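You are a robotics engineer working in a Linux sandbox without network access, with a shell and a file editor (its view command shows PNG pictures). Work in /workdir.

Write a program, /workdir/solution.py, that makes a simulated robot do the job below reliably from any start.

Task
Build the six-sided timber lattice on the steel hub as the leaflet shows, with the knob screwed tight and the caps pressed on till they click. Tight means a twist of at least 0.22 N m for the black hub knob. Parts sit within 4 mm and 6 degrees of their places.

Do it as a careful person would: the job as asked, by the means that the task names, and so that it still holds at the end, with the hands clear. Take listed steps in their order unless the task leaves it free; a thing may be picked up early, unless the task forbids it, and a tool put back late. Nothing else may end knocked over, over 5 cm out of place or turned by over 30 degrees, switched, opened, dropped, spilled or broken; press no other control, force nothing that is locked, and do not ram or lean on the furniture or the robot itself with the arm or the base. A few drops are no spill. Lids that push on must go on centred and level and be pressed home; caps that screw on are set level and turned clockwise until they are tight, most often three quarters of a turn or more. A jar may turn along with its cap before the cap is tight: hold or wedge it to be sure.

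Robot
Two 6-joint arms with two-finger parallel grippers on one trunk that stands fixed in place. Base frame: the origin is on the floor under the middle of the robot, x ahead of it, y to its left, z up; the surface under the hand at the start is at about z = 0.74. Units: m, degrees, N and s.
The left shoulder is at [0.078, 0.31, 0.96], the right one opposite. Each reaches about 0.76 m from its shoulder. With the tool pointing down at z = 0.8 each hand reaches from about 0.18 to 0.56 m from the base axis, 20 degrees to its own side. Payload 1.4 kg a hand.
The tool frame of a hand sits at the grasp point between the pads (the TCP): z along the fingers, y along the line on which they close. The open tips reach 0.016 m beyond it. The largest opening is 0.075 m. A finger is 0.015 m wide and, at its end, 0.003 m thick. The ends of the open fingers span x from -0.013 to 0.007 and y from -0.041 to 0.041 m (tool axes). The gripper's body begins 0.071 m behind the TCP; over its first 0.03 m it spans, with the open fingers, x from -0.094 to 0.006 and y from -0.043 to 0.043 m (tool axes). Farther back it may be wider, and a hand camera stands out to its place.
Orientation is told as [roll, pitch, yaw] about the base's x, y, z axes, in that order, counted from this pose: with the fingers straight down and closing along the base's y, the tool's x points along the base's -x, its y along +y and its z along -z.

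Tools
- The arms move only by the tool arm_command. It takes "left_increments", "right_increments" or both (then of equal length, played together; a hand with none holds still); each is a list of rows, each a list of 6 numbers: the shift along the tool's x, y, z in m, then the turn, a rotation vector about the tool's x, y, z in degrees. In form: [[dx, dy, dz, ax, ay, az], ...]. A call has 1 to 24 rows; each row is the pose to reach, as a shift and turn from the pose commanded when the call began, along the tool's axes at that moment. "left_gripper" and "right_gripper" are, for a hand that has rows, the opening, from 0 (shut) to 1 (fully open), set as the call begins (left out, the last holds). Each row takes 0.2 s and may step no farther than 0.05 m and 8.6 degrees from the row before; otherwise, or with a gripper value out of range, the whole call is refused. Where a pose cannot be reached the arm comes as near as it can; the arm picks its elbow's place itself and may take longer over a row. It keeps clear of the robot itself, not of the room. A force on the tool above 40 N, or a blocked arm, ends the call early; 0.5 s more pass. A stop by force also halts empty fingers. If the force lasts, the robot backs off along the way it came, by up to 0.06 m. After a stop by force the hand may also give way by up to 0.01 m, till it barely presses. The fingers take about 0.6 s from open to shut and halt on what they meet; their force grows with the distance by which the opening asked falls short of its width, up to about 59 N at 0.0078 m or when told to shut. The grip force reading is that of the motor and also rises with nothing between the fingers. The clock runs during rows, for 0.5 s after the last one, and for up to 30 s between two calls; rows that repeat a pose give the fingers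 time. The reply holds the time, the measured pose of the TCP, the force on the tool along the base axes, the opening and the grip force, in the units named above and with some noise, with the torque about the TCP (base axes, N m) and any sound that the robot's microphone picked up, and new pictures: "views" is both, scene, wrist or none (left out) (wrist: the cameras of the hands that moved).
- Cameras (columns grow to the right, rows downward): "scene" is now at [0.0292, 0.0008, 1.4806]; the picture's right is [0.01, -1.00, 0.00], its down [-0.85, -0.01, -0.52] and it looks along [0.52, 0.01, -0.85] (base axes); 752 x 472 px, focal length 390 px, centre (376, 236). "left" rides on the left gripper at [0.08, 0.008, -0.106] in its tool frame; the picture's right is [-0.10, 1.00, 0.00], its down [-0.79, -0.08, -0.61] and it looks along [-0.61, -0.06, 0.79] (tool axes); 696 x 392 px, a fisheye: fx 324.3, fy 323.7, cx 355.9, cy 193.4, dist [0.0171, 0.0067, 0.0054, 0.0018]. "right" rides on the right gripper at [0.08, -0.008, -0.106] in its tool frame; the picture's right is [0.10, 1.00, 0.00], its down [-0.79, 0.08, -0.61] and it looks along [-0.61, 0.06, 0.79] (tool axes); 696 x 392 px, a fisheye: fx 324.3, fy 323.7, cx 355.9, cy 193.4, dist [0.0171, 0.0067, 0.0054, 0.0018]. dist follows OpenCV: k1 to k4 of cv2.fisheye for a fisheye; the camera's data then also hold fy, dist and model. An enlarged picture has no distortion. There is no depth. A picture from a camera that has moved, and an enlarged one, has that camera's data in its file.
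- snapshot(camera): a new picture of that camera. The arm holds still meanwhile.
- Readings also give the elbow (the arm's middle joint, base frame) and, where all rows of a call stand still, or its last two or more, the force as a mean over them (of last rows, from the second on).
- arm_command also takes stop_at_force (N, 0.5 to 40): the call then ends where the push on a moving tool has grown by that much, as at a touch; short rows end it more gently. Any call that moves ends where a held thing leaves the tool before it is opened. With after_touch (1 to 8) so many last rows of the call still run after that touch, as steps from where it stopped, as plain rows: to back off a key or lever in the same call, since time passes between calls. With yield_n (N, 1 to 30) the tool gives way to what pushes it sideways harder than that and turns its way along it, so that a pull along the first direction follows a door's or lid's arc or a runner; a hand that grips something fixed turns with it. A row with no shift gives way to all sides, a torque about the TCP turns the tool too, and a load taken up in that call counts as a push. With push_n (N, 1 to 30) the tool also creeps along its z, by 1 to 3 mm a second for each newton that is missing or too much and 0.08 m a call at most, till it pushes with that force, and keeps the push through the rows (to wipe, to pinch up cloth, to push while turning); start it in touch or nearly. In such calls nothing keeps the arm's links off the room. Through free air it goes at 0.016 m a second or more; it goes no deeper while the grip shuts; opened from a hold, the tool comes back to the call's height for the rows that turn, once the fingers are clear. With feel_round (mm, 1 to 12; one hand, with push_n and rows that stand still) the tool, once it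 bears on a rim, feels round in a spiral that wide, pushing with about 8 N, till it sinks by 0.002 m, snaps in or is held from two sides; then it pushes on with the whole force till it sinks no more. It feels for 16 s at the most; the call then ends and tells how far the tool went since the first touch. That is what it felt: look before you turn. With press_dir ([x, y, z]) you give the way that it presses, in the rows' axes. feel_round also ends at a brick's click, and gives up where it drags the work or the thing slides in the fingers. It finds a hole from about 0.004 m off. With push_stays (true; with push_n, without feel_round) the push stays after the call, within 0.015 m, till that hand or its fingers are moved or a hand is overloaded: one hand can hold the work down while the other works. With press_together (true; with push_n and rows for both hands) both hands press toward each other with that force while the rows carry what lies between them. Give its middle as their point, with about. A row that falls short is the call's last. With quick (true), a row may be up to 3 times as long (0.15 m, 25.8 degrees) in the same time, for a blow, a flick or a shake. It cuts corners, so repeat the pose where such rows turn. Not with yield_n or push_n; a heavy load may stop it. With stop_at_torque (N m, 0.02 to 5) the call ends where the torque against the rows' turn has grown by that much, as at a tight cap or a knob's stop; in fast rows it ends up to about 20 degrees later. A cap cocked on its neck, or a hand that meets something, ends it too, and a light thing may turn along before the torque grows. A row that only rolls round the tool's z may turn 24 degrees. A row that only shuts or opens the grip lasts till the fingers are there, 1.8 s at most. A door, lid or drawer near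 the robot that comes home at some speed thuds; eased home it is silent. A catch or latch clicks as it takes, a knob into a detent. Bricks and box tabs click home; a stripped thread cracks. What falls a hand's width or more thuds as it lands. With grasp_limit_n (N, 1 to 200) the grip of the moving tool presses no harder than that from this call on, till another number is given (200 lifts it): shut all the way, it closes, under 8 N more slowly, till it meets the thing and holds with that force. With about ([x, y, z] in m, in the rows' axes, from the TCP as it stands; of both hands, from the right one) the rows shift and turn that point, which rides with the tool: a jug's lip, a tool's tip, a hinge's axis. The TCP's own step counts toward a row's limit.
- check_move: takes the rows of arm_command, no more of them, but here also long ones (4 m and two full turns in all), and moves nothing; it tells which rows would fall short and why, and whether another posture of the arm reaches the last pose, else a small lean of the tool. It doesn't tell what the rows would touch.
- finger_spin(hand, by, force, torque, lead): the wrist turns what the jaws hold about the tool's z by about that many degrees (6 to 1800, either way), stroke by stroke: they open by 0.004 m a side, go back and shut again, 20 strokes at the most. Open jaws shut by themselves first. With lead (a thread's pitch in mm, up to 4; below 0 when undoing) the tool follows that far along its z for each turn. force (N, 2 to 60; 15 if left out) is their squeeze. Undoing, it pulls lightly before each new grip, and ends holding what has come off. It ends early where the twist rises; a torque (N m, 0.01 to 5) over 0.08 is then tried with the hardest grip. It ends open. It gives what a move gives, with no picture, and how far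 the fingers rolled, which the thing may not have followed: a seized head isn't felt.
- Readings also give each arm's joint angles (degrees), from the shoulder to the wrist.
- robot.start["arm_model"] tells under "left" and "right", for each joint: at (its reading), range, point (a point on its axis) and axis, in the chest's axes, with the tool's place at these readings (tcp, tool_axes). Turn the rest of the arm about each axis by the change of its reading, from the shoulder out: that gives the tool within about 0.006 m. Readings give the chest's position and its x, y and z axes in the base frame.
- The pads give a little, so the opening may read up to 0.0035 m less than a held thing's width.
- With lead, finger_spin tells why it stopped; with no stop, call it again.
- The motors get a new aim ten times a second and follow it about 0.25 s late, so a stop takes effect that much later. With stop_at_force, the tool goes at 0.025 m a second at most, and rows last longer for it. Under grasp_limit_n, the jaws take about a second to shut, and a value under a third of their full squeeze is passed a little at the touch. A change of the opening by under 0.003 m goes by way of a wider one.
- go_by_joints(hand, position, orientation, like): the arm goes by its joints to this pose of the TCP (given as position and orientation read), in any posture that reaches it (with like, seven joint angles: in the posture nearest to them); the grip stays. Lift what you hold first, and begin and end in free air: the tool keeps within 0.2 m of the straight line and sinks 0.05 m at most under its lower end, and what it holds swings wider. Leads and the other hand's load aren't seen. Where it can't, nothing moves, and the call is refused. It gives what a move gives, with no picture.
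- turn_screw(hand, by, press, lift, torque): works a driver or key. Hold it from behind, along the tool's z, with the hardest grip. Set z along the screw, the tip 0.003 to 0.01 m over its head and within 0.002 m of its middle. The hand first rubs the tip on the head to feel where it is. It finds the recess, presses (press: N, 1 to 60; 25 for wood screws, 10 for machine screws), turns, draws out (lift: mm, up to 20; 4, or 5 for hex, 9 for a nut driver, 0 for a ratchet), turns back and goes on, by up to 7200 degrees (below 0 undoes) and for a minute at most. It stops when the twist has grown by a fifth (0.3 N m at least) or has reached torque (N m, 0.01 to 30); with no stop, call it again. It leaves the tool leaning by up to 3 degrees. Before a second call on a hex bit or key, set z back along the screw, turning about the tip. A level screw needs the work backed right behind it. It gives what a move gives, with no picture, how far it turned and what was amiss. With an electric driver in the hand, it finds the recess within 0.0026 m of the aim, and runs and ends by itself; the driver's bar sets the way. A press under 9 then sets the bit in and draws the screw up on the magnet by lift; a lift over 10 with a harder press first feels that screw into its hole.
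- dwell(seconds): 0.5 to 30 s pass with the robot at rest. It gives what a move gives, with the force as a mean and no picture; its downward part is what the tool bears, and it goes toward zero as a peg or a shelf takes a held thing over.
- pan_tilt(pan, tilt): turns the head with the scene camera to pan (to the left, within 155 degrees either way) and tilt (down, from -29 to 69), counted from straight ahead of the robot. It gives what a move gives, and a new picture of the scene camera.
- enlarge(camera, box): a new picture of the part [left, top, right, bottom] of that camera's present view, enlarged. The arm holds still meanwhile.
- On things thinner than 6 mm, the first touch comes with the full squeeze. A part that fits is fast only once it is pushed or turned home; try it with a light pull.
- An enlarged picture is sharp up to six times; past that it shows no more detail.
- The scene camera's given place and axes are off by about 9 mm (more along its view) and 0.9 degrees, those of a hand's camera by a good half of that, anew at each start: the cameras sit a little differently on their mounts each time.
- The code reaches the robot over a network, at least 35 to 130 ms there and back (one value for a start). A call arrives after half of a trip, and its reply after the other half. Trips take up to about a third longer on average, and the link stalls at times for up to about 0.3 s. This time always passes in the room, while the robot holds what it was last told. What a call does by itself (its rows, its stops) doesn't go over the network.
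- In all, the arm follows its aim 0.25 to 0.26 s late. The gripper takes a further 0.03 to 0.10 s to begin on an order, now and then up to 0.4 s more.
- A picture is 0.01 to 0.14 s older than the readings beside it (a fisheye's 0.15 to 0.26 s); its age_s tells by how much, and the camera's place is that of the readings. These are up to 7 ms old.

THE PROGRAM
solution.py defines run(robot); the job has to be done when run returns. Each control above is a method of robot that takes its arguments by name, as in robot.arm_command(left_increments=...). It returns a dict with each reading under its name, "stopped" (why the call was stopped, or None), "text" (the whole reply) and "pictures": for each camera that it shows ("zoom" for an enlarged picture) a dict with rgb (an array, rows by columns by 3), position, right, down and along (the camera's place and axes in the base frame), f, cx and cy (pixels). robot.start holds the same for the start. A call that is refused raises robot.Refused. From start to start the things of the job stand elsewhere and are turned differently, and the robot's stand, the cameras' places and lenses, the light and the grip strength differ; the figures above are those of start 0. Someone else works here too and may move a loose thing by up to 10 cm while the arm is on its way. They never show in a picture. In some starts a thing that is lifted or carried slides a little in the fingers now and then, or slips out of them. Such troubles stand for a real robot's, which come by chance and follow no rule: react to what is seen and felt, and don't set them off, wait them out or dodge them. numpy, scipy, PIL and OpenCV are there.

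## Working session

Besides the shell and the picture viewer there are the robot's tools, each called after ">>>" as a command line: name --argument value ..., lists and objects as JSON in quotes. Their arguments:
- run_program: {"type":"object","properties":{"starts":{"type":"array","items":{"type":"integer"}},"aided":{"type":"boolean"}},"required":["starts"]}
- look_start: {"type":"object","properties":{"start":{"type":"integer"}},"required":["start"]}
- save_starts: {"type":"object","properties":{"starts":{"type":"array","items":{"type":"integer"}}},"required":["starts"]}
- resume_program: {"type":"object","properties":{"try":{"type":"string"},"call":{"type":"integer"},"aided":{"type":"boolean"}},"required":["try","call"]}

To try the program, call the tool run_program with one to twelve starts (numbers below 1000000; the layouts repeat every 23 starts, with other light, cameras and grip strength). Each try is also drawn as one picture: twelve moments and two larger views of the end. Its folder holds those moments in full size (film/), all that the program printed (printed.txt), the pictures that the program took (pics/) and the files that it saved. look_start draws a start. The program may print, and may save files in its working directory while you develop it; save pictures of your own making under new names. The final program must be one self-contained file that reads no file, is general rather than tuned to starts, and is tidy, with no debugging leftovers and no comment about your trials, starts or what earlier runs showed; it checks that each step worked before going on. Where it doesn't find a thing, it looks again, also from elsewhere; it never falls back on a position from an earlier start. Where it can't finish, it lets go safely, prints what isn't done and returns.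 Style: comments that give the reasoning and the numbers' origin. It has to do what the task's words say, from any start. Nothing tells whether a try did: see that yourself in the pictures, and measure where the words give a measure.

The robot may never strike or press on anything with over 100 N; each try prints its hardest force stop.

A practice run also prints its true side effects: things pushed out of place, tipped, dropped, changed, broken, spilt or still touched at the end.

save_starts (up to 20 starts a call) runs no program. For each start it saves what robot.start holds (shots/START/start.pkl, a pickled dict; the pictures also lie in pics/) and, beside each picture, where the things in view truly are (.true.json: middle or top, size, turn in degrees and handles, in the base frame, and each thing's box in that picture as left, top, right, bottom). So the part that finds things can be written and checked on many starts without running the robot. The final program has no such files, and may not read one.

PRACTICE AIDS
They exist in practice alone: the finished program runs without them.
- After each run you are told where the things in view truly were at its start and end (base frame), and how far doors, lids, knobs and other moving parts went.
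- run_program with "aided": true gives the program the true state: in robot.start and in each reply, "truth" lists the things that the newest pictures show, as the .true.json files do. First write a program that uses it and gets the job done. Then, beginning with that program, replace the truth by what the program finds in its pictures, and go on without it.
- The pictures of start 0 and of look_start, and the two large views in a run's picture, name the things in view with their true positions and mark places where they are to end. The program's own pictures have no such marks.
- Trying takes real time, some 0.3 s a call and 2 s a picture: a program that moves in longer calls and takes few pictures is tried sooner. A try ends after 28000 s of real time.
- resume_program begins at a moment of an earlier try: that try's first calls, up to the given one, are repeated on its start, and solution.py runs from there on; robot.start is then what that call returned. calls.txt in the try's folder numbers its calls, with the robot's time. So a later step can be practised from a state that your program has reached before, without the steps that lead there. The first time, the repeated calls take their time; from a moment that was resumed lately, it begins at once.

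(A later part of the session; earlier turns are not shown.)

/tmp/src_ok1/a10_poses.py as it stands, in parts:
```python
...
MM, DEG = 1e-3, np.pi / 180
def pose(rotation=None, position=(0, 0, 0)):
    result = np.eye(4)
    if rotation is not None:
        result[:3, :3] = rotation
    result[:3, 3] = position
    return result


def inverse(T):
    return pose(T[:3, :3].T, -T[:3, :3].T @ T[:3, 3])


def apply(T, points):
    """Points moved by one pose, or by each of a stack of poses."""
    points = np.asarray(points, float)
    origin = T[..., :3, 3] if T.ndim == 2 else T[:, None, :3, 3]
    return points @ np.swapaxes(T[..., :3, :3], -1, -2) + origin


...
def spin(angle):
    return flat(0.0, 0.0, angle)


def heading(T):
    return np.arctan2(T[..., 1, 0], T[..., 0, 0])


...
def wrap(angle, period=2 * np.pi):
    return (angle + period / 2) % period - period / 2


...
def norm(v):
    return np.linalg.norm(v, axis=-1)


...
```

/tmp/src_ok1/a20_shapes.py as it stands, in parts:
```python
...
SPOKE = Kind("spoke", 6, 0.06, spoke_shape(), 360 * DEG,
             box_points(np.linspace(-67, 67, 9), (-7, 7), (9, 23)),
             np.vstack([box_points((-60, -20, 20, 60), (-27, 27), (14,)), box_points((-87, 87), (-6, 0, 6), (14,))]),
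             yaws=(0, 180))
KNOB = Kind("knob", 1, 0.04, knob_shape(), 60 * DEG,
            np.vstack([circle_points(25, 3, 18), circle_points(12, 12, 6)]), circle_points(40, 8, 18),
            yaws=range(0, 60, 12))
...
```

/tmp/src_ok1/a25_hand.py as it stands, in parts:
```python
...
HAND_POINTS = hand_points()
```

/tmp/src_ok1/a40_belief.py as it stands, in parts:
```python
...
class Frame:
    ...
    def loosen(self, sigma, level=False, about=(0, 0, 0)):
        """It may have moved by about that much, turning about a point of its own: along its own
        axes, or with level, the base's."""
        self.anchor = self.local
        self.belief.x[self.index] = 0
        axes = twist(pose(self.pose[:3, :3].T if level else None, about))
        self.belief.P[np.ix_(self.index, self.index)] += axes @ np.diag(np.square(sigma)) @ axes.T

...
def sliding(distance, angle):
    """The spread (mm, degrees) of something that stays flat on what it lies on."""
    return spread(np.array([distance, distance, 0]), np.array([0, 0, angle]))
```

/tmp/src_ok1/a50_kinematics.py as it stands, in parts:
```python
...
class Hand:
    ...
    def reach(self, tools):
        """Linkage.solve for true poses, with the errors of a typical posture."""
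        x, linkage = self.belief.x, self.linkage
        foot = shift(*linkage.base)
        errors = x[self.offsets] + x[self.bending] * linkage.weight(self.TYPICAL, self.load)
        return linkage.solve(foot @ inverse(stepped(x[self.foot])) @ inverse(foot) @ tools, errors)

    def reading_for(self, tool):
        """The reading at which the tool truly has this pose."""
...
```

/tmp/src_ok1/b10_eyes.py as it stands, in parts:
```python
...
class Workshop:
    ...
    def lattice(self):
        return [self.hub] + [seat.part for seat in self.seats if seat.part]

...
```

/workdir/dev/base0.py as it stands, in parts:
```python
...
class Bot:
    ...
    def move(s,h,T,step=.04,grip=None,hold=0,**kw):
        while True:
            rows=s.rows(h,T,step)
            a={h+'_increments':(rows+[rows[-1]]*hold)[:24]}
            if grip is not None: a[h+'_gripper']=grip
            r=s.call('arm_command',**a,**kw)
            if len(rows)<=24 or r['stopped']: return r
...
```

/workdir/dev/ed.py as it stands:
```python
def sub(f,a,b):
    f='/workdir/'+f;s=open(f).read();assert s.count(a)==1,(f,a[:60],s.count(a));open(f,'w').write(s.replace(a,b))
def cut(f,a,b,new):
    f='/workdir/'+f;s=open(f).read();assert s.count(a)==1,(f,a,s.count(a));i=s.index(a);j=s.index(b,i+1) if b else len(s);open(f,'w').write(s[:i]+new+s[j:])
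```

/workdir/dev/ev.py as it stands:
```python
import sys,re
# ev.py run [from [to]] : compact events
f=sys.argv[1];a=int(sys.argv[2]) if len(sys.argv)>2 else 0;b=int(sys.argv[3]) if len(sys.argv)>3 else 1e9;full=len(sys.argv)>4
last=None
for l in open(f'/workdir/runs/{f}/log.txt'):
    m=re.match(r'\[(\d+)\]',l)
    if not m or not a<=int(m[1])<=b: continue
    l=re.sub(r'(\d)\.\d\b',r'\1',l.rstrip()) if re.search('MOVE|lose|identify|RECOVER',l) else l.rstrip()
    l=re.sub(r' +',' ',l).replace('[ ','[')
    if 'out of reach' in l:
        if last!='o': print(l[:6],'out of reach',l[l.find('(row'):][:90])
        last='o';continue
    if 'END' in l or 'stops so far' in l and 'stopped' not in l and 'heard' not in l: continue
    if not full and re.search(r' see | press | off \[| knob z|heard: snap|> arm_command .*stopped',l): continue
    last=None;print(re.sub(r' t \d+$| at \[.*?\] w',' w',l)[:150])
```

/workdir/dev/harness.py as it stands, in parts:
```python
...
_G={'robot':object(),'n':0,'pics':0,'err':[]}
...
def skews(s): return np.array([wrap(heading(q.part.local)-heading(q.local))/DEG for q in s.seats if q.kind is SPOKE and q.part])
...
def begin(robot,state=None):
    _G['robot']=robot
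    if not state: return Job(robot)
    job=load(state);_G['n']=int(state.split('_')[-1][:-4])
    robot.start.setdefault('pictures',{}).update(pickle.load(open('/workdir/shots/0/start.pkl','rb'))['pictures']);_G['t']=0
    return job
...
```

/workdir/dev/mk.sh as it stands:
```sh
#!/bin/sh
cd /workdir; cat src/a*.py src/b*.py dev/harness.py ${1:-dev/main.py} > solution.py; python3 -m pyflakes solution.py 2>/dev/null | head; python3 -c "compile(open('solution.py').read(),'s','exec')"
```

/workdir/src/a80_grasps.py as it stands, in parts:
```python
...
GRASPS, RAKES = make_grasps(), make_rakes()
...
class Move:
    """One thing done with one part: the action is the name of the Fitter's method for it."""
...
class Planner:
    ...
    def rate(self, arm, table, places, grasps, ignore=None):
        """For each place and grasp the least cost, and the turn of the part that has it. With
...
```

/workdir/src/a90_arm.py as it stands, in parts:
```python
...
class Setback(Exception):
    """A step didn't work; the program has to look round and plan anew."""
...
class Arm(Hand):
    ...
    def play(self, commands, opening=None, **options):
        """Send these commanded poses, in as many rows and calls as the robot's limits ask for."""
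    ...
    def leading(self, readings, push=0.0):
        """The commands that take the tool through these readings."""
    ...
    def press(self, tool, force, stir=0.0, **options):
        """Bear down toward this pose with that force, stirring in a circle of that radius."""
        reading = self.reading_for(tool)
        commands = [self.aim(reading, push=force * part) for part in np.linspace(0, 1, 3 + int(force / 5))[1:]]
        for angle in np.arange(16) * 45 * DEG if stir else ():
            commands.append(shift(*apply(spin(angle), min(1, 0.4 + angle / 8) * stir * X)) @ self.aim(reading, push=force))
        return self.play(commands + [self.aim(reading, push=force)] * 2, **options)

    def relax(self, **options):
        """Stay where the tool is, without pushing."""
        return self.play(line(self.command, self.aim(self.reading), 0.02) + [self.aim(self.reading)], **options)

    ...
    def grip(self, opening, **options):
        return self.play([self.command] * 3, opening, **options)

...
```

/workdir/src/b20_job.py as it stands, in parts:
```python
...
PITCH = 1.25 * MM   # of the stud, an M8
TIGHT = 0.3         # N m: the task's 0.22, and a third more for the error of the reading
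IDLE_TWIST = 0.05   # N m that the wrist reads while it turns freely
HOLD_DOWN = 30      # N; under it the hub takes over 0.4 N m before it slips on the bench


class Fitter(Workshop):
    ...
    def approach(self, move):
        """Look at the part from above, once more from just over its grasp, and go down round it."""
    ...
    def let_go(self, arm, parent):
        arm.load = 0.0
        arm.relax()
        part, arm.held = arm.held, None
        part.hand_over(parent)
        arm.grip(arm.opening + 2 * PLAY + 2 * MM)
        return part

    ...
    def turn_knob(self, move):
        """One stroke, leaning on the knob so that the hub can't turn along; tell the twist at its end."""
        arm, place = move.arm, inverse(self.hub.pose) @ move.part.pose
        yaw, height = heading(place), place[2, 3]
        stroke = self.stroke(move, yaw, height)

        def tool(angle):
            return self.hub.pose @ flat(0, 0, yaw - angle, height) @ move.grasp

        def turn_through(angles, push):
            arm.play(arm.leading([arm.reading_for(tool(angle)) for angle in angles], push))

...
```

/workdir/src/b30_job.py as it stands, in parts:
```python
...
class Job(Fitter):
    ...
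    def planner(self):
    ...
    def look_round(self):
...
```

```bash
cd /workdir; cat dev/harness.py dev/main.py; ls runs; cat runs/029_start33/printed.txt | tail -30; tail -20 runs/029_start33/log.txt
```

```text
# ---- development harness
import pickle,time,sys,os,traceback,io
np.set_printoptions(precision=1,suppress=True,linewidth=200,floatmode='fixed')
class _P(pickle.Pickler):
    def persistent_id(s,o):
        if isinstance(o,Kind): return ('kind',(list(KINDS)+FINGERS+list(ROLLED)).index(o))
        if isinstance(o,type) and o.__name__ in globals() and globals()[o.__name__] is o and o.__module__ in('<run_path>','__main__','lib','builtins_') : return ('cls',o.__name__)
        if o is _G.get('robot'): return ('robot',0)
        if getattr(o,'__name__','')=='call' and hasattr(o,'__self__'): return ('call',0)
        if isinstance(o,Sight): return ('none',0)
class _U(pickle.Unpickler):
    def persistent_load(s,p):
        return {'kind':lambda:(list(KINDS)+FINGERS+list(ROLLED))[p[1]],'cls':lambda:globals()[p[1]],'robot':lambda:_G.get('robot'),'call':lambda:None,'none':lambda:None}[p[0]]()
_G={'robot':object(),'n':0,'pics':0,'err':[]}
def dump(job,name):
    p=job.bench.picture;keep=p.colour,p.hues,p.tones;p.colour=p.hues=p.tones=None
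    def red(o): return (object.__new__,(type(o),),o.__dict__)
    class PP(_P):
        def reducer_override(s,o):
            if not isinstance(o,type) and globals().get(type(o).__name__) is type(o) and hasattr(o,'__dict__'): return (np.ndarray.__new__.__self__ and __import__('copyreg')._reconstructor,(type(o),object,None),o.__dict__)
            return NotImplemented
    with open(name,'wb') as f: PP(f).dump(job)
    p.colour,p.hues,p.tones=keep
def load(name):
    job=_U(open(name,'rb')).load()
    for a in job.arms: a.call=job.call
    if not hasattr(job,'random'):
        job.random=np.random.default_rng(0)
        for c,n,h in [(job.head,'scene',job.head_hues)]+[(a.camera,a.name,a.bench) for a in job.arms]: c.__class__=Camera;c.name=n;c.hues=h
        for p in job.parts: p.strayed=False
        for q in job.seats: q.tolerance=np.clip(q.travel/4,2.5*MM,5*MM)
    return job
LOG=open('log.txt','w') if os.path.basename(os.getcwd())!='dev' else sys.stdout
def say(*a): print('[%d]'%_G['n'],*a,file=LOG,flush=True)
def mmdeg(T): return step_of(T)/spread(1,1)
_call=Workshop.call
def call(self,name,**kw):
    r=_call(self,name,**kw);_G['n']+=1;_G['t']=r.get('time',_G.get('t'))
    if 'truth' in r: _G['truth']=r['truth']
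    if _G['n']==_G.get('halt'): raise Halt
    ex=[l for l in r['text'].split('\n') if not l.startswith(('time','left_','right_','chest','head pan')) and 'joints allow' not in l]
    if _G.get('v') and name!='enlarge':
        for h in ('left','right'):
            if h+'_increments' in kw or kw.get('hand')==h: say('    .',h[0],len(kw.get(h+'_increments',[])),'op %.1f ff %.0f'%(r[h+'_opening']*1e3,r[h+'_finger_force']),'F',r[h+'_wrist_force'],'M',r[h+'_torque'],'pos',np.array(r[h+'_position'])*1e3,'t',r['time'])
    if _G.get('tw') is not None and name=='arm_command': _G['tw'].append(r[_G['twh']+'_torque'][2])
    if ex and name!='enlarge': say('  >',name,' | '.join(ex)[:400])
    return r
Workshop.call=call
_follow=Arm.follow
def follow(self,readings,wait=2,free=True,**kw):
    q0=self.linkage.angles(self.reading);r=_follow(self,readings,wait,free,**kw)
    _G['err'].append((self.name,free,wait,len(readings),self.load,q0,self.linkage.angles(readings[-1]),self.linkage.angles(self.reading),(self.reading-readings[-1])[:3,3],self.linkage.angles(readings[max(-3,-len(readings))])))
    return r
Arm.follow=follow
def shot(job,sight,good,tag,things=None):
    im=np.ascontiguousarray(sight.picture.colour[...,::-1]).astype(np.uint8);im=(255*(im/255.)**.7).astype(np.uint8)
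    for t,o in sight.outlines(list(sight.visible(job.known() if job else things)),sight.camera.belief.x).items():
        for p in o.pixel[::2]: cv2.circle(im,tuple(int(a) for a in np.round(p*16)),10,(0,255,0) if t in good else (0,0,255),-1,cv2.LINE_AA,4)
    cv2.putText(im,'%d %s'%(_G['n'],tag),(5,20),0,.6,(0,255,255),2);cv2.imwrite('s%04d%s.jpg'%(_G['n'],'' if job else 'i'),im)
_see=Workshop.see
def see(self,arm,reply=None,*a,**kw):
    h=arm.held;l0=h.local if h else None;T0=arm.pose;hub0=self.hub.pose;t0=time.process_time()
    good=_see(self,arm,reply,*a,**kw);shot(self,self.sight,good,arm.name)
    rel=lambda T,H:inverse(H)@T
    say('  see',' '.join('%s%d'%(t.kind.name[0].upper() if t is h else t.kind.name[0],o.quality*100) for t,o in good.items()),'| arm',(arm.pose-T0)[:3,3]*1e3,'hub',(self.hub.pose-hub0)[:2,3]*1e3,*(('held',mmdeg(inverse(l0)@h.local)) if h else ()),'%.1fs'%(time.process_time()-t0))
    return good
Workshop.see=see
def safe(f,*a,**k):
    try: f and f(*a,**k)
    except (Halt,Setback): raise
    except Exception: say('HOOKERR',traceback.format_exc()[-300:])
def hook(cls,name,before=None,after=None):
    old=getattr(cls,name)
    def new(self,*a,**k):
        safe(before,self,*a,**k)
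        r=old(self,*a,**k)
        safe(after,self,r,*a,**k)
        return r
    setattr(cls,name,new)
def kname(p): return p.kind.name+('' if p.kind.upright is p.kind else '~%d'%p.kind.upright.lies.index(p.kind))
def tell(self,move,what=''):
    p=move.part
    say('MOVE',move.action,kname(p),self.parts.index(p),move.arm.name,'seat %d'%move.seat.number if move.seat else 'to %s'%(move.place[:2,3]*1e3),*(('push',move.push[0].kind.name,move.push[0].pose[:2,3]*1e3,'->',move.push[3][:2,3]*1e3) if move.push else ()),'from',p.pose[:3,3]*1e3,'lean %.0f'%(lean_of(p.pose)/DEG),'tilt %.0f'%(np.arccos(np.clip(-(p.pose@move.grasp)[2,2],-1,1))/DEG),'at',move.grasp[:3,3]*1e3,'w %.0f cost %.1f t %s'%(move.width*1e3,move.cost,_G['t']))
def off(self,tag,move): say(' ',tag,'off',mmdeg(inverse(self.seat_pose(move))@move.part.pose),'F',move.arm.force,'op %.1f'%(move.arm.opening*1e3))
hook(Fitter,'approach',tell)
hook(Fitter,'line_up',None,lambda s,r,m:off(s,'lined',m))
hook(Fitter,'slide_on',None,lambda s,r,m:off(s,'slid',m))
hook(Fitter,'release',None,lambda s,r,m:off(s,'after',m))
hook(Arm,'press',None,lambda s,r,tool,force,stir=0:say('  press',force,stir,'dz %.1f'%((s.pose-tool)[2,3]*1e3),'F',s.force))
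hook(Fitter,'turn_knob',lambda s,m:_G.update(tw=[],twh=m.arm.name,tk=(inverse(s.hub.pose)@m.part.pose)),
     lambda s,r,m:(say('  knob z %.1f stroke %.0f twist %.2f'%(_G['tk'][2,3]*1e3,s.stroke(m,heading(_G['tk']),_G['tk'][2,3])/DEG,r),np.round(np.array(_G['tw'])*100).astype(int),'F',m.arm.force,'hub',mmdeg(s.hub.pose)[[0,1,5]]),_G.update(tw=None)))
def skews(s): return np.array([wrap(heading(q.part.local)-heading(q.local))/DEG for q in s.seats if q.kind is SPOKE and q.part])
hook(Job,'look_round',None,lambda s,r:say('ROUND step',s.due(),'missing',[(s.parts.index(p),p.kind.name) for p in s.missing()],'hub',mmdeg(s.hub.pose)[[0,1,5]],'skews',skews(s)))
hook(Job,'step',lambda s:dump(s,'state_%d.pkl'%_G['n']))
hook(Job,'recover',lambda s:(dump(s,'state_%d.pkl'%_G['n']),say('RECOVER',s.move.part.kind.name,'held',bool(s.move.arm.held),'op %.1f'%(s.move.arm.opening*1e3),'at',s.move.part.pose[:3,3]*1e3)))
hook(Workshop,'lose',lambda s,p:say('  lose',p.kind.name,s.parts.index(p),p.pose[:3,3]*1e3))
hook(Sight,'identify',None,lambda s,r,p,place:_G['n']>26 and _ident(s,r,p,place))
def _ident(s,r,p,place):
    say('  identify',s.camera.name,kname(p),r,place[:3,3]*1e3,*((mmdeg(p.pose),) if r else ()))
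    s.things=s.things+[p]*r;shot(None,s,[p],'id',s.things)
_si=Setback.__init__
Setback.__init__=lambda s,*a:(_si(s,*a),say('SETBACK',*a))[0]
def begin(robot,state=None):
    _G['robot']=robot
    if not state: return Job(robot)
    job=load(state);_G['n']=int(state.split('_')[-1][:-4])
    robot.start.setdefault('pictures',{}).update(pickle.load(open('/workdir/shots/0/start.pkl','rb'))['pictures']);_G['t']=0
    return job
class Halt(Exception): pass
def whole(job):
    try:
        try: job.build()
        finally: dump(job,'state_%d.pkl'%_G['n']);job.leave()
    except Halt: pass
    except Exception: say(traceback.format_exc());print(traceback.format_exc()[-200:])
    import resource
    print('calls',_G['n'],'t',_G.get('t'),'cpu %.0f'%time.process_time(),'MB',resource.getrusage(0).ru_maxrss//1024,'seated',len(job.lattice())-1,'skews',skews(job),job.faults()[:3])
    for q in job.seats:
        if q.part: say('END',q.kind.name,q.number,mmdeg(inverse(q.local)@q.part.local),q.part.pose[:3,3]*1e3)
def run(robot):
    whole(begin(robot))
002_start1
003_start0
004_start1
005_start1
006_start1
007_start1
007_start2
007_start4
008_start0
008_start1
008_start10
008_start11
008_start2
008_start3
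008_start4
008_start5
008_start6
008_start7
008_start8
008_start9
009_start1
009_start4
010_start1
011_start1
012_start1
013_start1
014_start0
014_start2
015_start2
016_start2
017_start2
018_start2
019_start0
020_start0
021_start2
022_start0
022_start1
022_start10
022_start11
022_start2
022_start3
022_start4
022_start5
022_start6
022_start7
022_start8
022_start9
023_start10
025_start23
026_start23
026_start24
026_start25
026_start26
026_start27
026_start28
026_start29
026_start30
026_start31
026_start32
026_start33
026_start34
027_start33
028_start33
029_start33
Traceback (most recent call last):
  File "solution.py", line 2827, in run
    passes(L,m,30,((-2,9,14),))
    ~~~~~~^^^^^^^^^^^^^^^^^^^^^
  File "solution.py", line 2820, in passes
    A.play(A.leading([A.reading_for(T0@spin(x*DEG)@m.grasp) for x in (a-way/2,a)],P),views='wrist' if k%4==0 or k==n-1 else 'none')
    ~~~~~~^^^^^^^^^^^^^^^^^^^^^^^^^^^^^^^^^^^^^^^^^^^^^^^^^^^^^^^^^^^^^^^^^^^^^^^^^^^^^^^^^^^^^^^^^^^^^^^^^^^^^^^^^^^^^^^^^^^^^^^^^
  File "solution.py", line 1904, in play
    raise Setback(f"the {self.name} arm was stopped: {reply['stopped']}")
<run_path>.Setback: the left arm was stopped: stopped in row 2 (left hand): the force on the tool passed its limit at 40 N (the readings are from after the stop); the commanded pose is now the measured one
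[470] HOOKERR rasp)[2,2],-1,1))/DEG),'at',move.grasp[:3,3]*1e3,'w %.0f cost %.1f t %s'%(move.width*1e3,move.cost,_G['t']))
                                                                                                                            ~~~~~~~~~~^^^^^^
TypeError: 'NoneType' object is not subscriptable

[472]   see k50 h94 s79 s81 s82 s82 s79 s86 c86 c90 | arm [ 0.0  0.5 -0.2] hub [-0.2 -0.3] 1.1s
[473]   see k54 h94 s84 s93 s79 s82 s70 s91 l91 l75 | arm [0.6 0.6 0.1] hub [-0.1 -0.1] 1.6s
[478]   press 30 0 dz -8.0 F [ 0.8 -1.6 28.2]
[479]   > arm_command stops so far: 1, the hardest at 40 N | stopped in row 2 (left hand): the force on the tool passed its limit at 40 N (the readings are from after the stop); the commanded pose is now the measured one
[479] SETBACK the left arm was stopped: stopped in row 2 (left hand): the force on the tool passed its limit at 40 N (the readings are from after the stop); the commanded pose is now the measured one
```

```bash
cd /workdir; for s in 23 24 25 26 27 28 29 30 31 32 33 34; do echo == $s; grep -A0 "knob z" runs/026_start$s/log.txt | tail -2 | cut -c1-330; grep "press 30" runs/026_start$s/log.txt | tail -2; done
```

```text
== 23
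--
[469]   knob z 28.4 stroke 175 twist 0.33 [ 6  7  6  9  6  5  9  8  8  4  7  6  5 14  7  9  9  6 14 28 33 42] F [ 2.8 -2.6 28.4] hub [418.7  23.0  79.8]
[417]   press 30 0 dz -5.8 F [ 3.4 -2.3 27.3]
[448]   press 30 0 dz -5.3 F [-1.8  1.0 28.5]
== 24
--
[423]   knob z 28.0 stroke 185 twist 0.35 [-1  3  7  7 10  9 11 10 28 24 26 29 37 44] F [ 2.2 -3.2 26.7] hub [370.4 -41.6 -20.5]
[379]   press 30 0 dz -7.2 F [ 1.4 -1.9 26.9]
[410]   press 30 0 dz -7.2 F [-0.0 -1.1 26.6]
== 25
--
[437]   knob z 28.6 stroke 180 twist 0.39 [ 8 10 12 18 14 18 14 15 11 19 12 15 31 38 50] F [-4.8  3.1 28.8] hub [369.5 -19.0  49.7]
[392]   press 30 0 dz -5.2 F [-2.0  0.8 27.6]
[423]   press 30 0 dz -3.8 F [-1.2  0.7 28.9]
== 26
--
[481]   knob z 27.7 stroke 180 twist 0.34 [ 7  9 10 12 10  6  6  9 10 12  5  4  5  4  1  5  7  7  8  6 11 31 47] F [ 0.6 -2.5 26.0] hub [384.7 100.2 -40.5]
[429]   press 30 0 dz -3.7 F [-0.3  0.2 28.1]
[459]   press 30 0 dz -3.8 F [ 0.5  0.2 28.5]
== 27
--
[436]   knob z 28.5 stroke 180 twist 0.39 [ 0  9  5  6  6 11 11  8  4  7  3  2  1 10  3  4  6  8  9 15 41 47] F [ 1.9 -1.7 27.8] hub [428.6  39.8  19.8]
[385]   press 30 0 dz -2.9 F [ 0.3 -0.9 28.4]
[415]   press 30 0 dz -3.7 F [-0.5  0.5 28.5]
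== 28
--
[389]   knob z 28.4 stroke 180 twist 0.32 [ 8 13  7  9 10 11 14  5  8  8  6  7  7  3 10  8  8  6  1  8 20 42 32] F [ 0.4  0.7 27.7] hub [370.0  79.3  19.6]
[336]   press 30 0 dz -2.7 F [-1.1  0.6 29.2]
[367]   press 30 0 dz -3.9 F [-1.3  0.6 28.1]
== 29
--
[419]   knob z 28.0 stroke 180 twist 0.40 [-5 10  2 11  5 10  6  5  6  0  9  7 12  9  7 15 11  9 10 14 20 17 17 33 30 38 51] F [ 2.1 -1.2 27.3] hub [415.3  58.3  69.1]
[361]   press 30 0 dz -3.7 F [ 2.1 -0.8 28.5]
[393]   press 30 0 dz -4.8 F [ 0.5 -0.7 27.6]
== 30
--
[442]   knob z 28.2 stroke 180 twist 0.35 [ 3  3  8 11 12 48] F [ 0.6  0.3 25.6] hub [345.9  28.2  16.2]
[407]   press 30 0 dz -7.0 F [ 1.7 -1.5 25.0]
[437]   press 30 0 dz -7.2 F [ 1.2 -1.5 25.5]
== 31
--
[406]   knob z 28.1 stroke 180 twist 0.32 [-4  4  3  6  7  9  5  4  5 -1  4  9  4 10  5 12 11 12 15 24 33 36 37] F [ 3.0 -2.6 25.7] hub [377.8  79.0 -40.8]
[353]   press 30 0 dz -4.9 F [-1.8  0.1 26.7]
[384]   press 30 0 dz -4.9 F [ 2.4 -0.6 26.4]
== 32
--
[616]   knob z 27.7 stroke 180 twist 0.32 [ 5  5  9 11  4  7  4  7  7  9  7  9  9  5  8 27 40 33] F [-1.0  1.2 27.7] hub [335.7 -70.2  43.7]
[567]   press 30 0 dz -5.3 F [-1.0  0.8 28.7]
[599]   press 30 0 dz -6.1 F [-1.2  1.6 27.6]
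== 33
--
[463]   knob z 28.6 stroke 180 twist 0.31 [ 4  7  3  6  7  5  6  7  9  4 12  3 15 28 35 34 38] F [ 1.9 -2.7 27.3] hub [377.9 -59.6 -19.7]
[447]   press 30 0 dz -7.1 F [-0.8  0.7 27.1]
== 34
--
[399]   knob z 28.3 stroke 180 twist 0.53 [ 3  6 10  7 11  8  5  8  5  4  5  6  0  5  8  2  8  6  2  6  6 31 66] F [ 2.2 -0.6 27.6] hub [369.0  98.5  20.0]
[346]   press 30 0 dz -2.8 F [-0.3  0.9 28.4]
[377]   press 30 0 dz -2.1 F [ 0.3  0.1 28.9]
```

```bash
cd /workdir; cat runs/027_start33/printed.txt | cut -c1-600; echo; cat runs/028_start33/printed.txt | cut -c1-600; tail -5 runs/029_start33/calls.txt | cut -c1-600
```

```text
(np.float64(-27.949831099889224), np.int64(323), np.float64(0.14050852269432462))
pin 0.0068
[(np.float64(0.0873670514942728), 1), (np.float64(0.0612416433327907), 2), (np.float64(0.051687724344996015), 3)]
knob 0.0409
1/0.1:-17 2/0.8:-25 3/1.3:-33 4/2.3:-32 5/3.3:-24 6/4.6:-28 7/5.6:-18 8/6.9:-21 9/7.9:-18 10/9.2:-20 11/10.2:-15 12/11.2:-15 13/12.5:-9 14/13.3:-13 15/14.5:-12 16/15.3:-12 17/16.6:-12 18/17.6:-7 19/18.5:-9 20/19.4:-6 21/20.9:-10 22/21.4:-2 23/22.9:-11 24/23.9:-5
hub [377.7 -59.9 -19.6]
23/22.7:7 22/22.6:9 21/21.4:2 20/20.4:3 19/19.3:10 18/18.7:6 17/17.6:4 16/17.0:6 15/15.5:5 14/14.7:3 13/13.6:5 12/12.3:8 11/11.8:7 10/10.8:11 9/9.7:9 8/8.7:9 7/7.6:11 6/6.7:10 5/5.8:14 4/4.9:7 3/3.7:5 2/2.6:16 1/1.6:2 0/0.8:0 -1/-0.2:12 -2/-1.3:16 -3/-2.2:8 -4/-3.1:15 -5/-4.1:15 -6/-5.4:16 -7/-6.1:16 -8/-6.5:25 -9/-7.6:12
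hub [378.0 -60.2 -19.5]
-8/-7.5:6 -7/-7.3:-8 -6/-6.7:-17 -5/-5.8:-16 -4/-4.6:-14 -3/-3.2:-12 -2/-2.6:-17 -1/-1.5:-14 0/-0.5:-15 1/0.7:-15 2/2.1:-15 3/2.6:-15 4/3.8:-10 5/5.0:-13 6/5.7:-10 7/6.8:-13 8/7.9:-18 9/8.9:-15 10/10.0:-12 11/10.8:-11
hub [378.2 -60.1 -18.3]

16 []
-2/-2.7 kNone h39.0:-4 | -4/-3.1 kNone h39.0:19 | -6/-3.7 kNone h39.0:24 | -8/-6.1 kNone h39.0:30 | -10/-9.0 kNone h39.0:14 | -12/-10.1 kNone h39.0:34 | -14/-11.8 kNone h39.0:36 | -16/-13.3 kNone h39.0:38 | -18/-14.9 kNone h39.0:46 | -20/-16.6 kNone h39.0:60 | -22/-18.5 kNone h38.0:52 | -24/-19.9 kNone h38.0:56 | -26/-22.0 kNone h37.0:57 | -28/-24.0 kNone h35.0:52 | -30/-25.4 kNone h35.0:74 F [-1.6  0.8 24.7] 
-28/-25.3 kNone h35.0:18 | -26/-25.1 kNone h35.0:0 | -24/-24.8 kNone h35.0:-18 | -22/-24.5 kNone h35.0:-39 | -20/-23.8 kNone h36.0:-50 | -18/-21.9 kNone h37.0:-56 | -16/-19.7 kNone h39.0:-54 | -14/-18.4 kNone h40.0:-62 | -12/-16.2 kNone h42.0:-55 | -10/-14.1 kNone h44.0:-59 | -8/-11.8 kNone h45.0:-56 | -6/-9.8 kNone h45.0:-50 | -4/-7.1 kNone h45.0:-43 | -2/-4.7 kNone h45.0:-33 | 0/-1.9 kNone h45.0:-28 | 2/0.5 kNone h45.0:-27 F [ 4.1 -4.2 26.5] 
0/0.0 kNone h45.0:16 | -2/-0.8 kNone h45.0:27 | -4/-2.8 kNone h45.0:21 | -6/-4.0 kNone h45.0:28 | -8/-6.3 kNone h45.0:28 | -10/-7.7 kNone h45.0:38 | -12/-9.1 kNone h45.0:46 | -14/-10.7 kNone h45.0:56 | -16/-12.3 kNone h44.0:53 | -18/-14.0 kNone h44.0:63 | -20/-15.7 kNone h43.0:65 | -22/-18.1 kNone h42.0:59 | -24/-20.1 kNone h40.0:56 | -26/-22.3 kNone h38.0:49 | -28/-24.1 kNone h36.0:60 | -30/-25.7 kNone h35.0:59 | -32/-28.0 kNone h33.0:60 | -34/-29.5 kNone h32.0:71 F [-0.6  0.1 27.1] 
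475 1143.4 s arm_command
476 1144.7 s arm_command
477 1145.7 s arm_command
478 1148.4 s arm_command
479 1149.5 s arm_command
```

```bash
cd /workdir; cat > /tmp/e1.py <<'EOF'
from ed import *
f='src/b20_job.py'
sub(f,'''TIGHT = 0.3         # N m: the task's 0.22, and a third more for the error of the reading
IDLE_TWIST = 0.05   # N m that the wrist reads while it turns freely
HOLD_DOWN = 30      # N; under it the hub takes over 0.4 N m before it slips on the bench
''','''HOLD_DOWN = 30      # N; under it the hub takes about 0.5 N m before it slips on the bench
TIGHT = 0.45        # N m: the task's 0.22, and as much again for the friction that leaning on the knob adds
IDLE_TWIST = 0.05   # N m that the wrist reads while it turns freely
''')
cut(f,'''        """One stroke, leaning on the knob''','''        arm, place = move.arm, inverse(self.hub.pose) @ move.part.pose''','''        """One stroke, leaning on the knob so that the hub can't turn along; tell whether it is tight."""
''')
EOF
cat dev/ed.py
```

```text
def sub(f,a,b):
    f='/workdir/'+f;s=open(f).read();assert s.count(a)==1,(f,a[:60],s.count(a));open(f,'w').write(s.replace(a,b))
def cut(f,a,b,new):
    f='/workdir/'+f;s=open(f).read();assert s.count(a)==1,(f,a,s.count(a));i=s.index(a);j=s.index(b,i+1) if b else len(s);open(f,'w').write(s[:i]+new+s[j:])
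```

```bash
cd /workdir; cat >> /tmp/e1.py <<'EOF'
cut(f,'''            return 0.0
        arm.press(tool(0), HOLD_DOWN)''','''    def regrip_knob''','''            return False
        arm.press(tool(0), HOLD_DOWN)
        angle, twists = 0.0, np.zeros(1)
        while angle < stroke:
            step = (2 if twists[-2:].max() > 0.1 or len(twists) < 3 else 8) * DEG
            turn_through([angle + step / 2, angle + step], HOLD_DOWN)
            angle += step
            twists = np.append(twists, arm.torque[2] - IDLE_TWIST)
            # A reading is off by 0.04 N m, so one alone needs a wider margin than two. A twist that
            # stays high for 18 degrees without getting there is all that the hub's hold allows.
            if twists[-1] > TIGHT + 0.08 or twists[-2:].mean() > TIGHT or np.sum(twists > 0.3) > 8:
                return True
            if np.sum(twists > 0.15) > 20:
                raise Setback("the hub turns along before the knob is tight")
        return False

''')
sub(f,'''            if self.turn_knob(move) >= TIGHT:
                self.tight = True
                self.let_go(move.arm, self.hub)
                self.hub.loosen(sliding(1, 2), level=True)
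''','''            if self.turn_knob(move):
                self.tight = True
                self.let_go(move.arm, self.hub).loosen(sliding(0, 4))
                self.hub.loosen(sliding(1, 4), level=True)
''')
EOF
PYTHONPATH=$PYTHONPATH:dev python3 /tmp/e1.py; sed -n 1,140p src/a40_belief.py
```

```text
# ----------------------------------------------------------------------------
# What is known: one Kalman filter over the parts' poses and the errors of arms and cameras
# ----------------------------------------------------------------------------

class Belief:
    def __init__(self):
        self.x, self.P = np.zeros(0), np.zeros((0, 0))

    def add(self, sigma):
        """Make room for more unknowns, and tell their indices."""
        old, new = len(self.x), len(sigma)
        self.x, self.P = np.pad(self.x, (0, new)), np.pad(self.P, (0, new))
        index = np.arange(old, old + new)
        self.P[index, index] = np.square(sigma)
        return index

    def fade(self, index, sigma, kept):
        """Let these unknowns drift back toward a fresh draw of that spread."""
        self.x[index] *= kept
        self.P[index] *= kept
        self.P[:, index] *= kept
        self.P[index, index] += (1 - kept ** 2) * np.square(sigma)

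    def solve(self, J, H, g, x):
        """The state and covariance after evidence H, g (normal equations) on J x, taken at x."""
        PJ = self.P @ J.T
        gain = np.linalg.solve((np.eye(len(H)) + H @ J @ PJ).T, PJ.T).T
        P = self.P - gain @ H @ PJ.T
        return self.x + gain @ (H @ J @ (x - self.x) - g), (P + P.T) / 2


class Frame:
    """A pose that is uncertain relative to its parent: None (the room), an arm or another frame."""

    def __init__(self, belief, anchor, parent=None, sigma=(0,) * 6):
        self.belief, self.anchor, self.parent = belief, anchor, parent
        self.index = belief.add(sigma)

    def locate(self, x):
        """The pose for this state, and its twist for a change of the state."""
        T, J = locate(self.parent, x)
        T, J = T @ self.anchor @ stepped(x[self.index]), J.copy()
        J[:, self.index] += twist(T)
        return T, J

    @property
    def pose(self):
        return self.locate(self.belief.x)[0]

    @property
    def local(self):
        return self.anchor @ stepped(self.belief.x[self.index])

    def put(self, local, parent, sigma=(0,) * 6):
        """Forget all that was known of this pose."""
        self.anchor, self.parent = local, parent
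        self.belief.fade(self.index, 0.0, 0.0)
        self.loosen(sigma, level=True)

    def loosen(self, sigma, level=False, about=(0, 0, 0)):
        """It may have moved by about that much, turning about a point of its own: along its own
        axes, or with level, the base's."""
        self.anchor = self.local
        self.belief.x[self.index] = 0
        axes = twist(pose(self.pose[:3, :3].T if level else None, about))
        self.belief.P[np.ix_(self.index, self.index)] += axes @ np.diag(np.square(sigma)) @ axes.T

    def hand_over(self, parent):
        """Ride on another parent from now on, from the same place and with the same doubts."""
        belief = self.belief
        (T, J), (base, base_J) = self.locate(belief.x), locate(parent, belief.x)
        change = np.eye(len(belief.x))
        change[self.index] = np.linalg.solve(twist(T), J - base_J)
        belief.P = change @ belief.P @ change.T
        belief.x[self.index] = 0
        self.anchor, self.parent = inverse(base) @ T, parent

    def assume(self, local, sigma):
        """Take it as known, to sigma along local's axes, that the pose on the parent is local."""
        belief = self.belief
        J = np.zeros((6, len(belief.x)))
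        J[:, self.index] = np.eye(6)
        H = np.diag(1 / np.square(sigma))
        belief.x, belief.P = belief.solve(J, H, H @ step_of(inverse(local) @ self.local), belief.x)


def locate(frame, x):
    return (np.eye(4), np.zeros((6, len(x)))) if frame is None else frame.locate(x)


class Camera(Frame):
    def __init__(self, name, *frame):
        super().__init__(*frame)
        self.name = name
        self.hues = None   # the bench's colour, as this camera shows it


class Part(Frame):
    def __init__(self, belief, kind):
        super().__init__(belief, np.eye(4))
        self.kind = kind
        self.known = False   # whether it has been found
        self.strayed = False # whether it has been lost, and so may lie any way
        self.seat = None     # its place in the lattice, once it sits there
        self.snags = []      # the arms and grasps with which a move of it has failed

    @property
    def perched(self):
        """Whether it lies on something else than the bench alone."""
        return self.pose[2, 3] > TABLE + 4 * MM or lean_of(self.pose) > 4 * DEG

    def lay_flat(self, sigma):
        x, y, _ = self.pose[:3, 3]
        self.put(flat(x, y, heading(self.pose), TABLE), None, sigma)


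def climb(score, size, rounds, random):
    """Maximise score over a standard normal of that size, by sampling ever closer round the best."""
    mean, root = np.zeros(size), np.eye(size)
    for level in rounds:
        tries = mean + random.standard_normal((min(400 * size, 3000), size)) @ root.T
        best = tries[np.argsort(0.004 * np.square(tries).sum(1) - score(tries, level))[:15 + 3 * size]]
        mean = best[:8].mean(0)
        root = np.linalg.cholesky(np.atleast_2d(np.cov(best.T)) * 1.5 + 1e-8 * np.eye(size))
    return mean


class Sight:
    """A picture in which things are fitted; what fits goes into the belief."""

    GOOD = 0.5   # true fits have 0.6 to 0.95 of their points on edges, false ones under 0.4

    def __init__(self, picture, camera, things, screens):
        self.picture, self.camera, self.belief = picture, camera, camera.belief
        self.things = things       # all that may be in view
        self.screens = screens     # the frames and shapes of what only hides things
        self.random = np.random.default_rng(0)

    def bodies(self, x):
```

```bash
cd /workdir; cat > dev/knobtest.py <<'EOF'
def knobtest(job,holds=None):
    knob=next(s.part for s in job.seats if s.kind is KNOB)
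    def tr(n): return [t for t in _G.get('truth',[]) if n in t['name']]
    def passes(A,m,P,plan):
        T0=knob.pose;a=0
        for way,top,n in plan:
            out=[]
            for k in range(n):
                a+=way
                A.play(A.leading([A.reading_for(T0@spin(x*DEG)@m.grasp) for x in (a-way/2,a)],P),views='wrist' if k%8==0 or k==n-1 else 'none')
                out.append('%.0f%s:%d'%(wrap(heading(A.pose@inverse(m.grasp))-heading(T0))/DEG,'h%d'%tr('hub')[0]['yaw'] if (k%8==0 or k==n-1) and tr('hub') else '',A.torque[2]*100))
                if A.torque[2]>top: break
            print(' '.join(out),'F',A.force,job.heard)
    L,R=job.arms
    pl=job.planner();best=(1e9,)
    kind=holds or SPOKE;table=GRASPS[kind]
    sp=max([p for p in job.lattice() if p.kind is kind],key=lambda p:p.pose[1,3])
    gs=np.flatnonzero(table.widths<(.01 if kind is SPOKE else 1));c,t=pl.rate(L,table,sp.pose[None],gs,[sp])
    for g,cc in zip(gs,c[0]):
        pts=apply(sp.pose@table.tools[g],HAND_POINTS[:,:3]);d=norm(pts[pts[:,2]>.81,:2]-job.hub.pose[:2,3]).min()
        if np.isfinite(cc): best=min(best,(cc-200*min(d,.16),g,d))
    m=Move('x',0,L,sp,table,best[1],0);m.place=sp.pose;job.approach(m);L.grip(0);L.press(L.pose,8)
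    job.park=lambda a:None;opts=[]
    for k in range(6):
        m=Move('x',0,R,knob,GRASPS[KNOB],0,k);m.place=knob.pose;r=R.reach(np.array([knob.pose@spin(a*DEG)@m.grasp for a in (-20,0,35)]))[1].min()
        d=norm(apply(knob.pose@m.grasp,HAND_POINTS[:,:3])[:,None]-apply(L.pose,HAND_POINTS[:,:3])).min()
        if r>5*DEG: opts.append((d,k,m))
    m=max(opts)[2];job.approach(m);R.grip(0);R.relax();print('knob',R.opening)
    passes(R,m,0,((-1.5,.6,10),(1.5,9,30),(-1.5,.7,36),(1.5,9,20)))
    R.grip(.06);L.relax();L.grip(.03)
EOF
cat dev/knobtest.py > dev/m1.py; cat >> dev/m1.py <<'EOF'
def run(robot):
    job=begin(robot,'/workdir/runs/026_start33/state_470.pkl');job.tight=False
    job.step();job.look_round();print(job.tight,skews(job),[t['yaw'] for t in _G['truth'] if 'hub' in t['name']],heading(job.hub.pose)/DEG)
    knobtest(job)
EOF
sh dev/mk.sh dev/m1.py
```

```text
(no output)
```

>>> resume_program --try "026_start33" --call 470 --aided true

```text
start 33: the program ran to its end; ended at 1300 s after 127 calls; force stops 0; side effects: none; picture: runs/030_start33/film.png
truly, at the start (base frame, m): steel hub middle [0.517, 0.082, 0.76], turned 87.0 degrees; dark spoke middle [0.291, 0.262, 0.77], turned -85.0 degrees; dark spoke middle [0.372, 0.303, 0.77], turned 103.0 degrees; dark spoke middle [0.504, 0.494, 0.77], turned -27.0 degrees; dark spoke middle [0.719, 0.432, 0.77], turned 91.0 degrees; dark spoke middle [0.497, 0.301, 0.77], turned 29.0 degrees; dark spoke middle [0.637, 0.248, 0.77], turned 83.0 degrees; pale lath middle [0.389, -0.047, 0.745], turned 71.0 degrees; pale lath middle [0.315, -0.256, 0.745], turned 98.0 degrees; pale lath middle [0.579, -0.125, 0.745], turned -64.0 degrees; pale lath middle [0.309, 0.016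, 0.745], turned 88.0 degrees; pale lath middle [0.47, -0.289, 0.745], turned -144.0 degrees; pale lath middle [0.67, -0.327, 0.745], turned 117.0 degrees; orange pin cap middle [0.371, 0.155, 0.748], turned -110.0 degrees; orange pin cap middle [0.456, 0.181, 0.748], turned -157.0 degrees; orange pin cap middle [0.345, 0.458, 0.748], turned 111.0 degrees
truly, at the end (base frame, m): steel hub middle [0.381, -0.063, 0.761], turned 40.0 degrees; dark spoke middle [0.31, -0.124, 0.77], turned -139.0 degrees; dark spoke middle [0.367, 0.028, 0.77], turned 98.0 degrees; dark spoke middle [0.293, -0.033, 0.77], turned 162.0 degrees; dark spoke middle [0.469, -0.094, 0.77], turned -19.0 degrees; dark spoke middle [0.451, -0.003, 0.77], turned 41.0 degrees; dark spoke middle [0.398, -0.155, 0.77], turned -79.0 degrees; pale lath middle [0.496, -0.49, 0.745], turned -17.0 degrees; pale lath middle [0.325, -0.412, 0.745], turned -15.0 degrees; pale lath middle [0.347, 0.561, 0.745], turned 16.0 degrees; pale lath middle [0.336, -0.492, 0.745], turned -34.0 degrees; pale lath middle [0.47, -0.289, 0.745], turned -144.0 degrees; pale lath middle [0.64, -0.344, 0.745], turned 140.0 degrees; orange pin cap middle [0.371, 0.155, 0.748], turned -110.0 degrees; orange pin cap middle [0.456, 0.181, 0.748], turned -157.0 degrees; orange pin cap middle [0.345, 0.458, 0.748], turned 111.0 degrees
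True [-0.0  0.5 -0.6  0.3  0.5  0.3] [38.0] -22.132883603381075
knob 0.0376
-0h38:26 -0:33 -2:32 -3:43 -4:45 -5:49 -7:60 -8:56 -9h34:59 -10h34:59 F [-1.1 -0.4  0.6] 
-10h34:27 -10:10 -10:-8 -9:-23 -9:-32 -8:-40 -7:-40 -6:-52 -6h37:-64 -4:-52 -3:-59 -1:-60 0:-56 2:-51 4:-51 6:-40 8h39:-34 10:-33 12:-30 13:-27 15:-20 16:-20 18:-15 20:-14 22h40:-12 24:-8 25:-10 26:-9 28:-11 30h40:-12 F [3.2 3.2 0.7] 
29h39:4 27:8 26:8 25:9 23:10 22:11 20:10 19:16 17h37:14 16:15 15:15 13:18 12:15 11:19 9:27 8:23 6h36:28 5:28 4:38 3:45 2:41 0:51 -1:51 -2:51 -4h35:53 -5:61 -6:66 -7:74 F [-2.3 -1.4  1.3] 
-7h34:33 -7:25 -7:3 -6:-12 -6:-31 -5:-27 -4:-27 -3:-46 -2h38:-47 -1:-60 -0:-70 1:-64 3:-57 5:-54 7:-50 9:-42 11h40:-41 13:-33 14:-30 17h40:-23 F [3.4 2.0 1.0]
```

```bash
cd /workdir; grep -v HOOK runs/030_start33/log.txt | cut -c1-220 | head -24; python3 dev/ev.py 026_start32 770 830 1 | cut -c1-220
```

```text
[470] MOVE screw knob 7 left seat 0 from [377.8 -59.1 767.9] lean 1 tilt 1 at [ 1.5 -2.6 24.0] w 41 cost 0.0 t 0
[472]   see k60 h88 s84 s66 s86 s82 s93 s91 c84 l85 | arm [0.9 0.2 1.0] hub [-0.2 -0.4] 1.1s
[473]   see k53 h92 s83 s76 s62 s85 s90 s96 c90 l78 | arm [-0.5  0.1 -0.5] hub [ 0.1 -0.0] 1.1s
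[476]   press 30 0 dz -8.9 F [ 0.6 -0.7 25.3]
[485]   knob z 28.0 stroke 200 twist 1.00 [-8  1 -9 23 28 41 43 49 50 65] F [ 0.7 -1.2 26.3] hub [377.9 -59.7 -20.1]
[488]   see h86 s84 s84 s88 s81 s83 s96 c80 l82 | arm [0.1 0.6 0.0] hub [0.4 0.2] 1.2s
[492] ROUND step 4 missing [] hub [378.7 -59.1 -22.1] skews [-0.0  0.5 -0.6  0.3  0.5  0.3]
[492] MOVE x spoke 1 left to [366.7  32.9] from [366.7  32.9 739.9] lean 0 tilt 60 at [61.5 -0.0 57.6] w 8 cost 0.0 t 1171.3
[494]   see s92 s91 s90 s84 s82 s92 c86 l70 l68 | arm [-0.5  0.3 -0.0] hub [ 0.1 -0.2] 1.3s
[495]   see s98 s78 s88 s96 s99 c92 l79 l87 l78 | arm [-0.1  0.4 -0.4] hub [-0.1 -0.2] 1.0s
[498]   press 8 0 dz -2.3 F [ 0.1 -0.4  8.0]
[498] MOVE x knob 7 right to [377.2 -59.8] from [377.2 -59.8 765.8] lean 1 tilt 1 at [ 1.5 -2.6 24.0] w 41 cost 0.0 t 1191.0
[500]   see k51 h88 s84 s80 s88 s95 s90 s87 l86 c76 | arm [ 0.7 -0.5 -0.1] hub [-0.2  0.3] 1.0s
[501]   see k54 h87 s79 s89 s88 s87 s88 l84 c86 l95 | arm [ 0.0 -0.1 -0.5] hub [0.0 0.1] 1.1s
[771] see C76 l75 s79 k79 s78 s100 l93 c82 c80 | arm [-0.1 0.9 -0.2] hub [0.0 -0.3] held [0.3 -0.1 -0.0 -0.0 0.4 0.0] 0.9s
[773] see C90 s76 k82 l78 c91 c78 | arm [0.5 0.6 -0.1] hub [-0.2 -0.3] held [4.4 0.6 -6.4 8.4 9.3 -1.6] 1.5s
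[776] lined off [0.4 -0.1 12.1 0.1 -0.2 -0.1] F [-0.8 0.7 -0.3] op 18.1
[778] press 4 0 dz -0.8 F [0.2 0.3 4.0]
[779] see k89 s89 c84 c88 | arm [-0.5 -0.1 0.2] hub [1.2 0.1] held [-0.0 0.0 0.0 -0.0 0.0 -0.0] 1.4s
[780] press 7 0 dz 0.5 F [-0.3 0.5 6.6]
[781] press 11 0 dz 0.1 F [-0.5 0.5 11.1]
[782] press 15 0 dz -0.3 F [-0.9 1.6 14.8]
[783] press 19 0 dz -0.8 F [-1.0 1.5 18.3]
[785] see C67 s75 k89 l91 c84 c84 | arm [-0.1 -0.2 -0.4] hub [0.1 -0.1] held [-4.3 -0.3 4.3 -8.2 -6.3 -5.3] 2.1s
[787] see s79 s96 c85 c93 | arm [0.2 0.4 -0.1] hub [-0.2 -0.3] held [0.0 0.0 -0.0 0.0 -0.0 -0.0] 2.1s
[789] lined off [0.2 -0.5 11.3 -0.1 -0.1 -0.2] F [1.9 -1.5 -0.7] op 18.1
[791] press 4 0 dz -3.3 F [-0.7 1.0 2.3]
[792] see s82 s96 c90 c83 c82 | arm [0.2 0.1 0.2] hub [-1.3 -0.2] held [0.0 0.0 -0.0 0.0 0.0 -0.0] 1.8s
[793] > arm_command heard: snap
[793] press 7 0 dz -2.3 F [0.2 0.7 5.8]
[793] slid off [1.2 0.4 -2.3 0.1 -0.2 0.3] F [0.2 0.7 5.8] op 18.1
[794] > arm_command heard: pop
[797] see c62 k84 s78 s65 l88 c86 c87 | arm [0.1 0.2 0.5] hub [0.0 -0.4] 1.0s
[797] after off [-0.3 -0.0 0.0 -0.0 -0.0 0.0] F [-1.4 4.7 -0.2] op 32.1
[797] MOVE mount cap 18 right seat 4 from [350 160 740] lean 0 tilt 24 w 19 cost 2 w
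[801] see c83 c81 | arm [-0.5 -0.0 -0.2] hub [0.0 -0.0] 0.2s
[802] see c80 c81 | arm [0.6 -0.2 0.4] hub [-0.0 0.0] 0.2s
[807] see C86 l88 s68 l78 s98 k85 c63 s66 s97 c80 | arm [-0.3 -0.9 0.0] hub [0.4 0.7] held [0.1 0.3 -0.0 -0.7 0.3 0.0] 0.8s
[809] see C86 l88 l76 s76 s97 c69 s91 k87 l88 | arm [-0.3 -0.1 0.0] hub [0.1 0.1] held [0.0 0.1 -0.0 0.0 0.0 0.0] 1.0s
[811] lined off [-0.1 0.1 11.0 0.0 -0.0 -0.1] F [0.5 -0.5 0.2] op 17.3
[813] press 4 0 dz -2.2 F [0.6 0.3 1.5]
[814] see C85 l88 s92 l58 s97 s98 k85 l76 s99 | arm [0.1 -0.0 0.2] hub [-0.0 0.0] held [0.1 0.2 -0.1 -0.1 -0.0 0.0] 1.1s
[815] > arm_command heard: snap
[815] press 7 0 dz -2.0 F [1.4 0.7 3.8]
[815] slid off [-1.1 -1.4 -2.1 -0.3 0.2 0.1] F [1.4 0.7 3.8] op 17.3
[819] see c64 l79 s61 c64 k84 s98 s91 h78 c80 c91 | arm [0.2 0.2 -0.0] hub [-0.3 0.1] 1.4s
[819] after off [-1.0 -0.7 -0.0 0.1 -0.1 0.1] F [0.9 1.0 0.7] op 31.6
[819] MOVE mount cap 14 left seat 3 from [369 378 740] lean 0 tilt 12 w 19 cost 2 w
[822] see c76 c81 c95 | arm [-0.1 0.4 0.1] hub [0.0 -0.0] 0.3s
[823] see c55 c75 | arm [-0.1 -1.3 0.1] hub [0.0 0.0] 0.3s
[828] see C85 l94 l75 s79 k79 s98 s93 h76 l97 c81 | arm [-0.0 0.4 -0.6] hub [0.1 -0.2] held [0.1 0.5 -0.7 -0.6 0.6 0.0] 1.2s
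[830] see C83 l75 l92 s95 s98 s81 k82 l80 s86 | arm [0.1 -0.1 0.7] hub [-0.0 0.0] held [0.1 0.0 -0.2 -0.0 0.0 0.0] 1.0s
```

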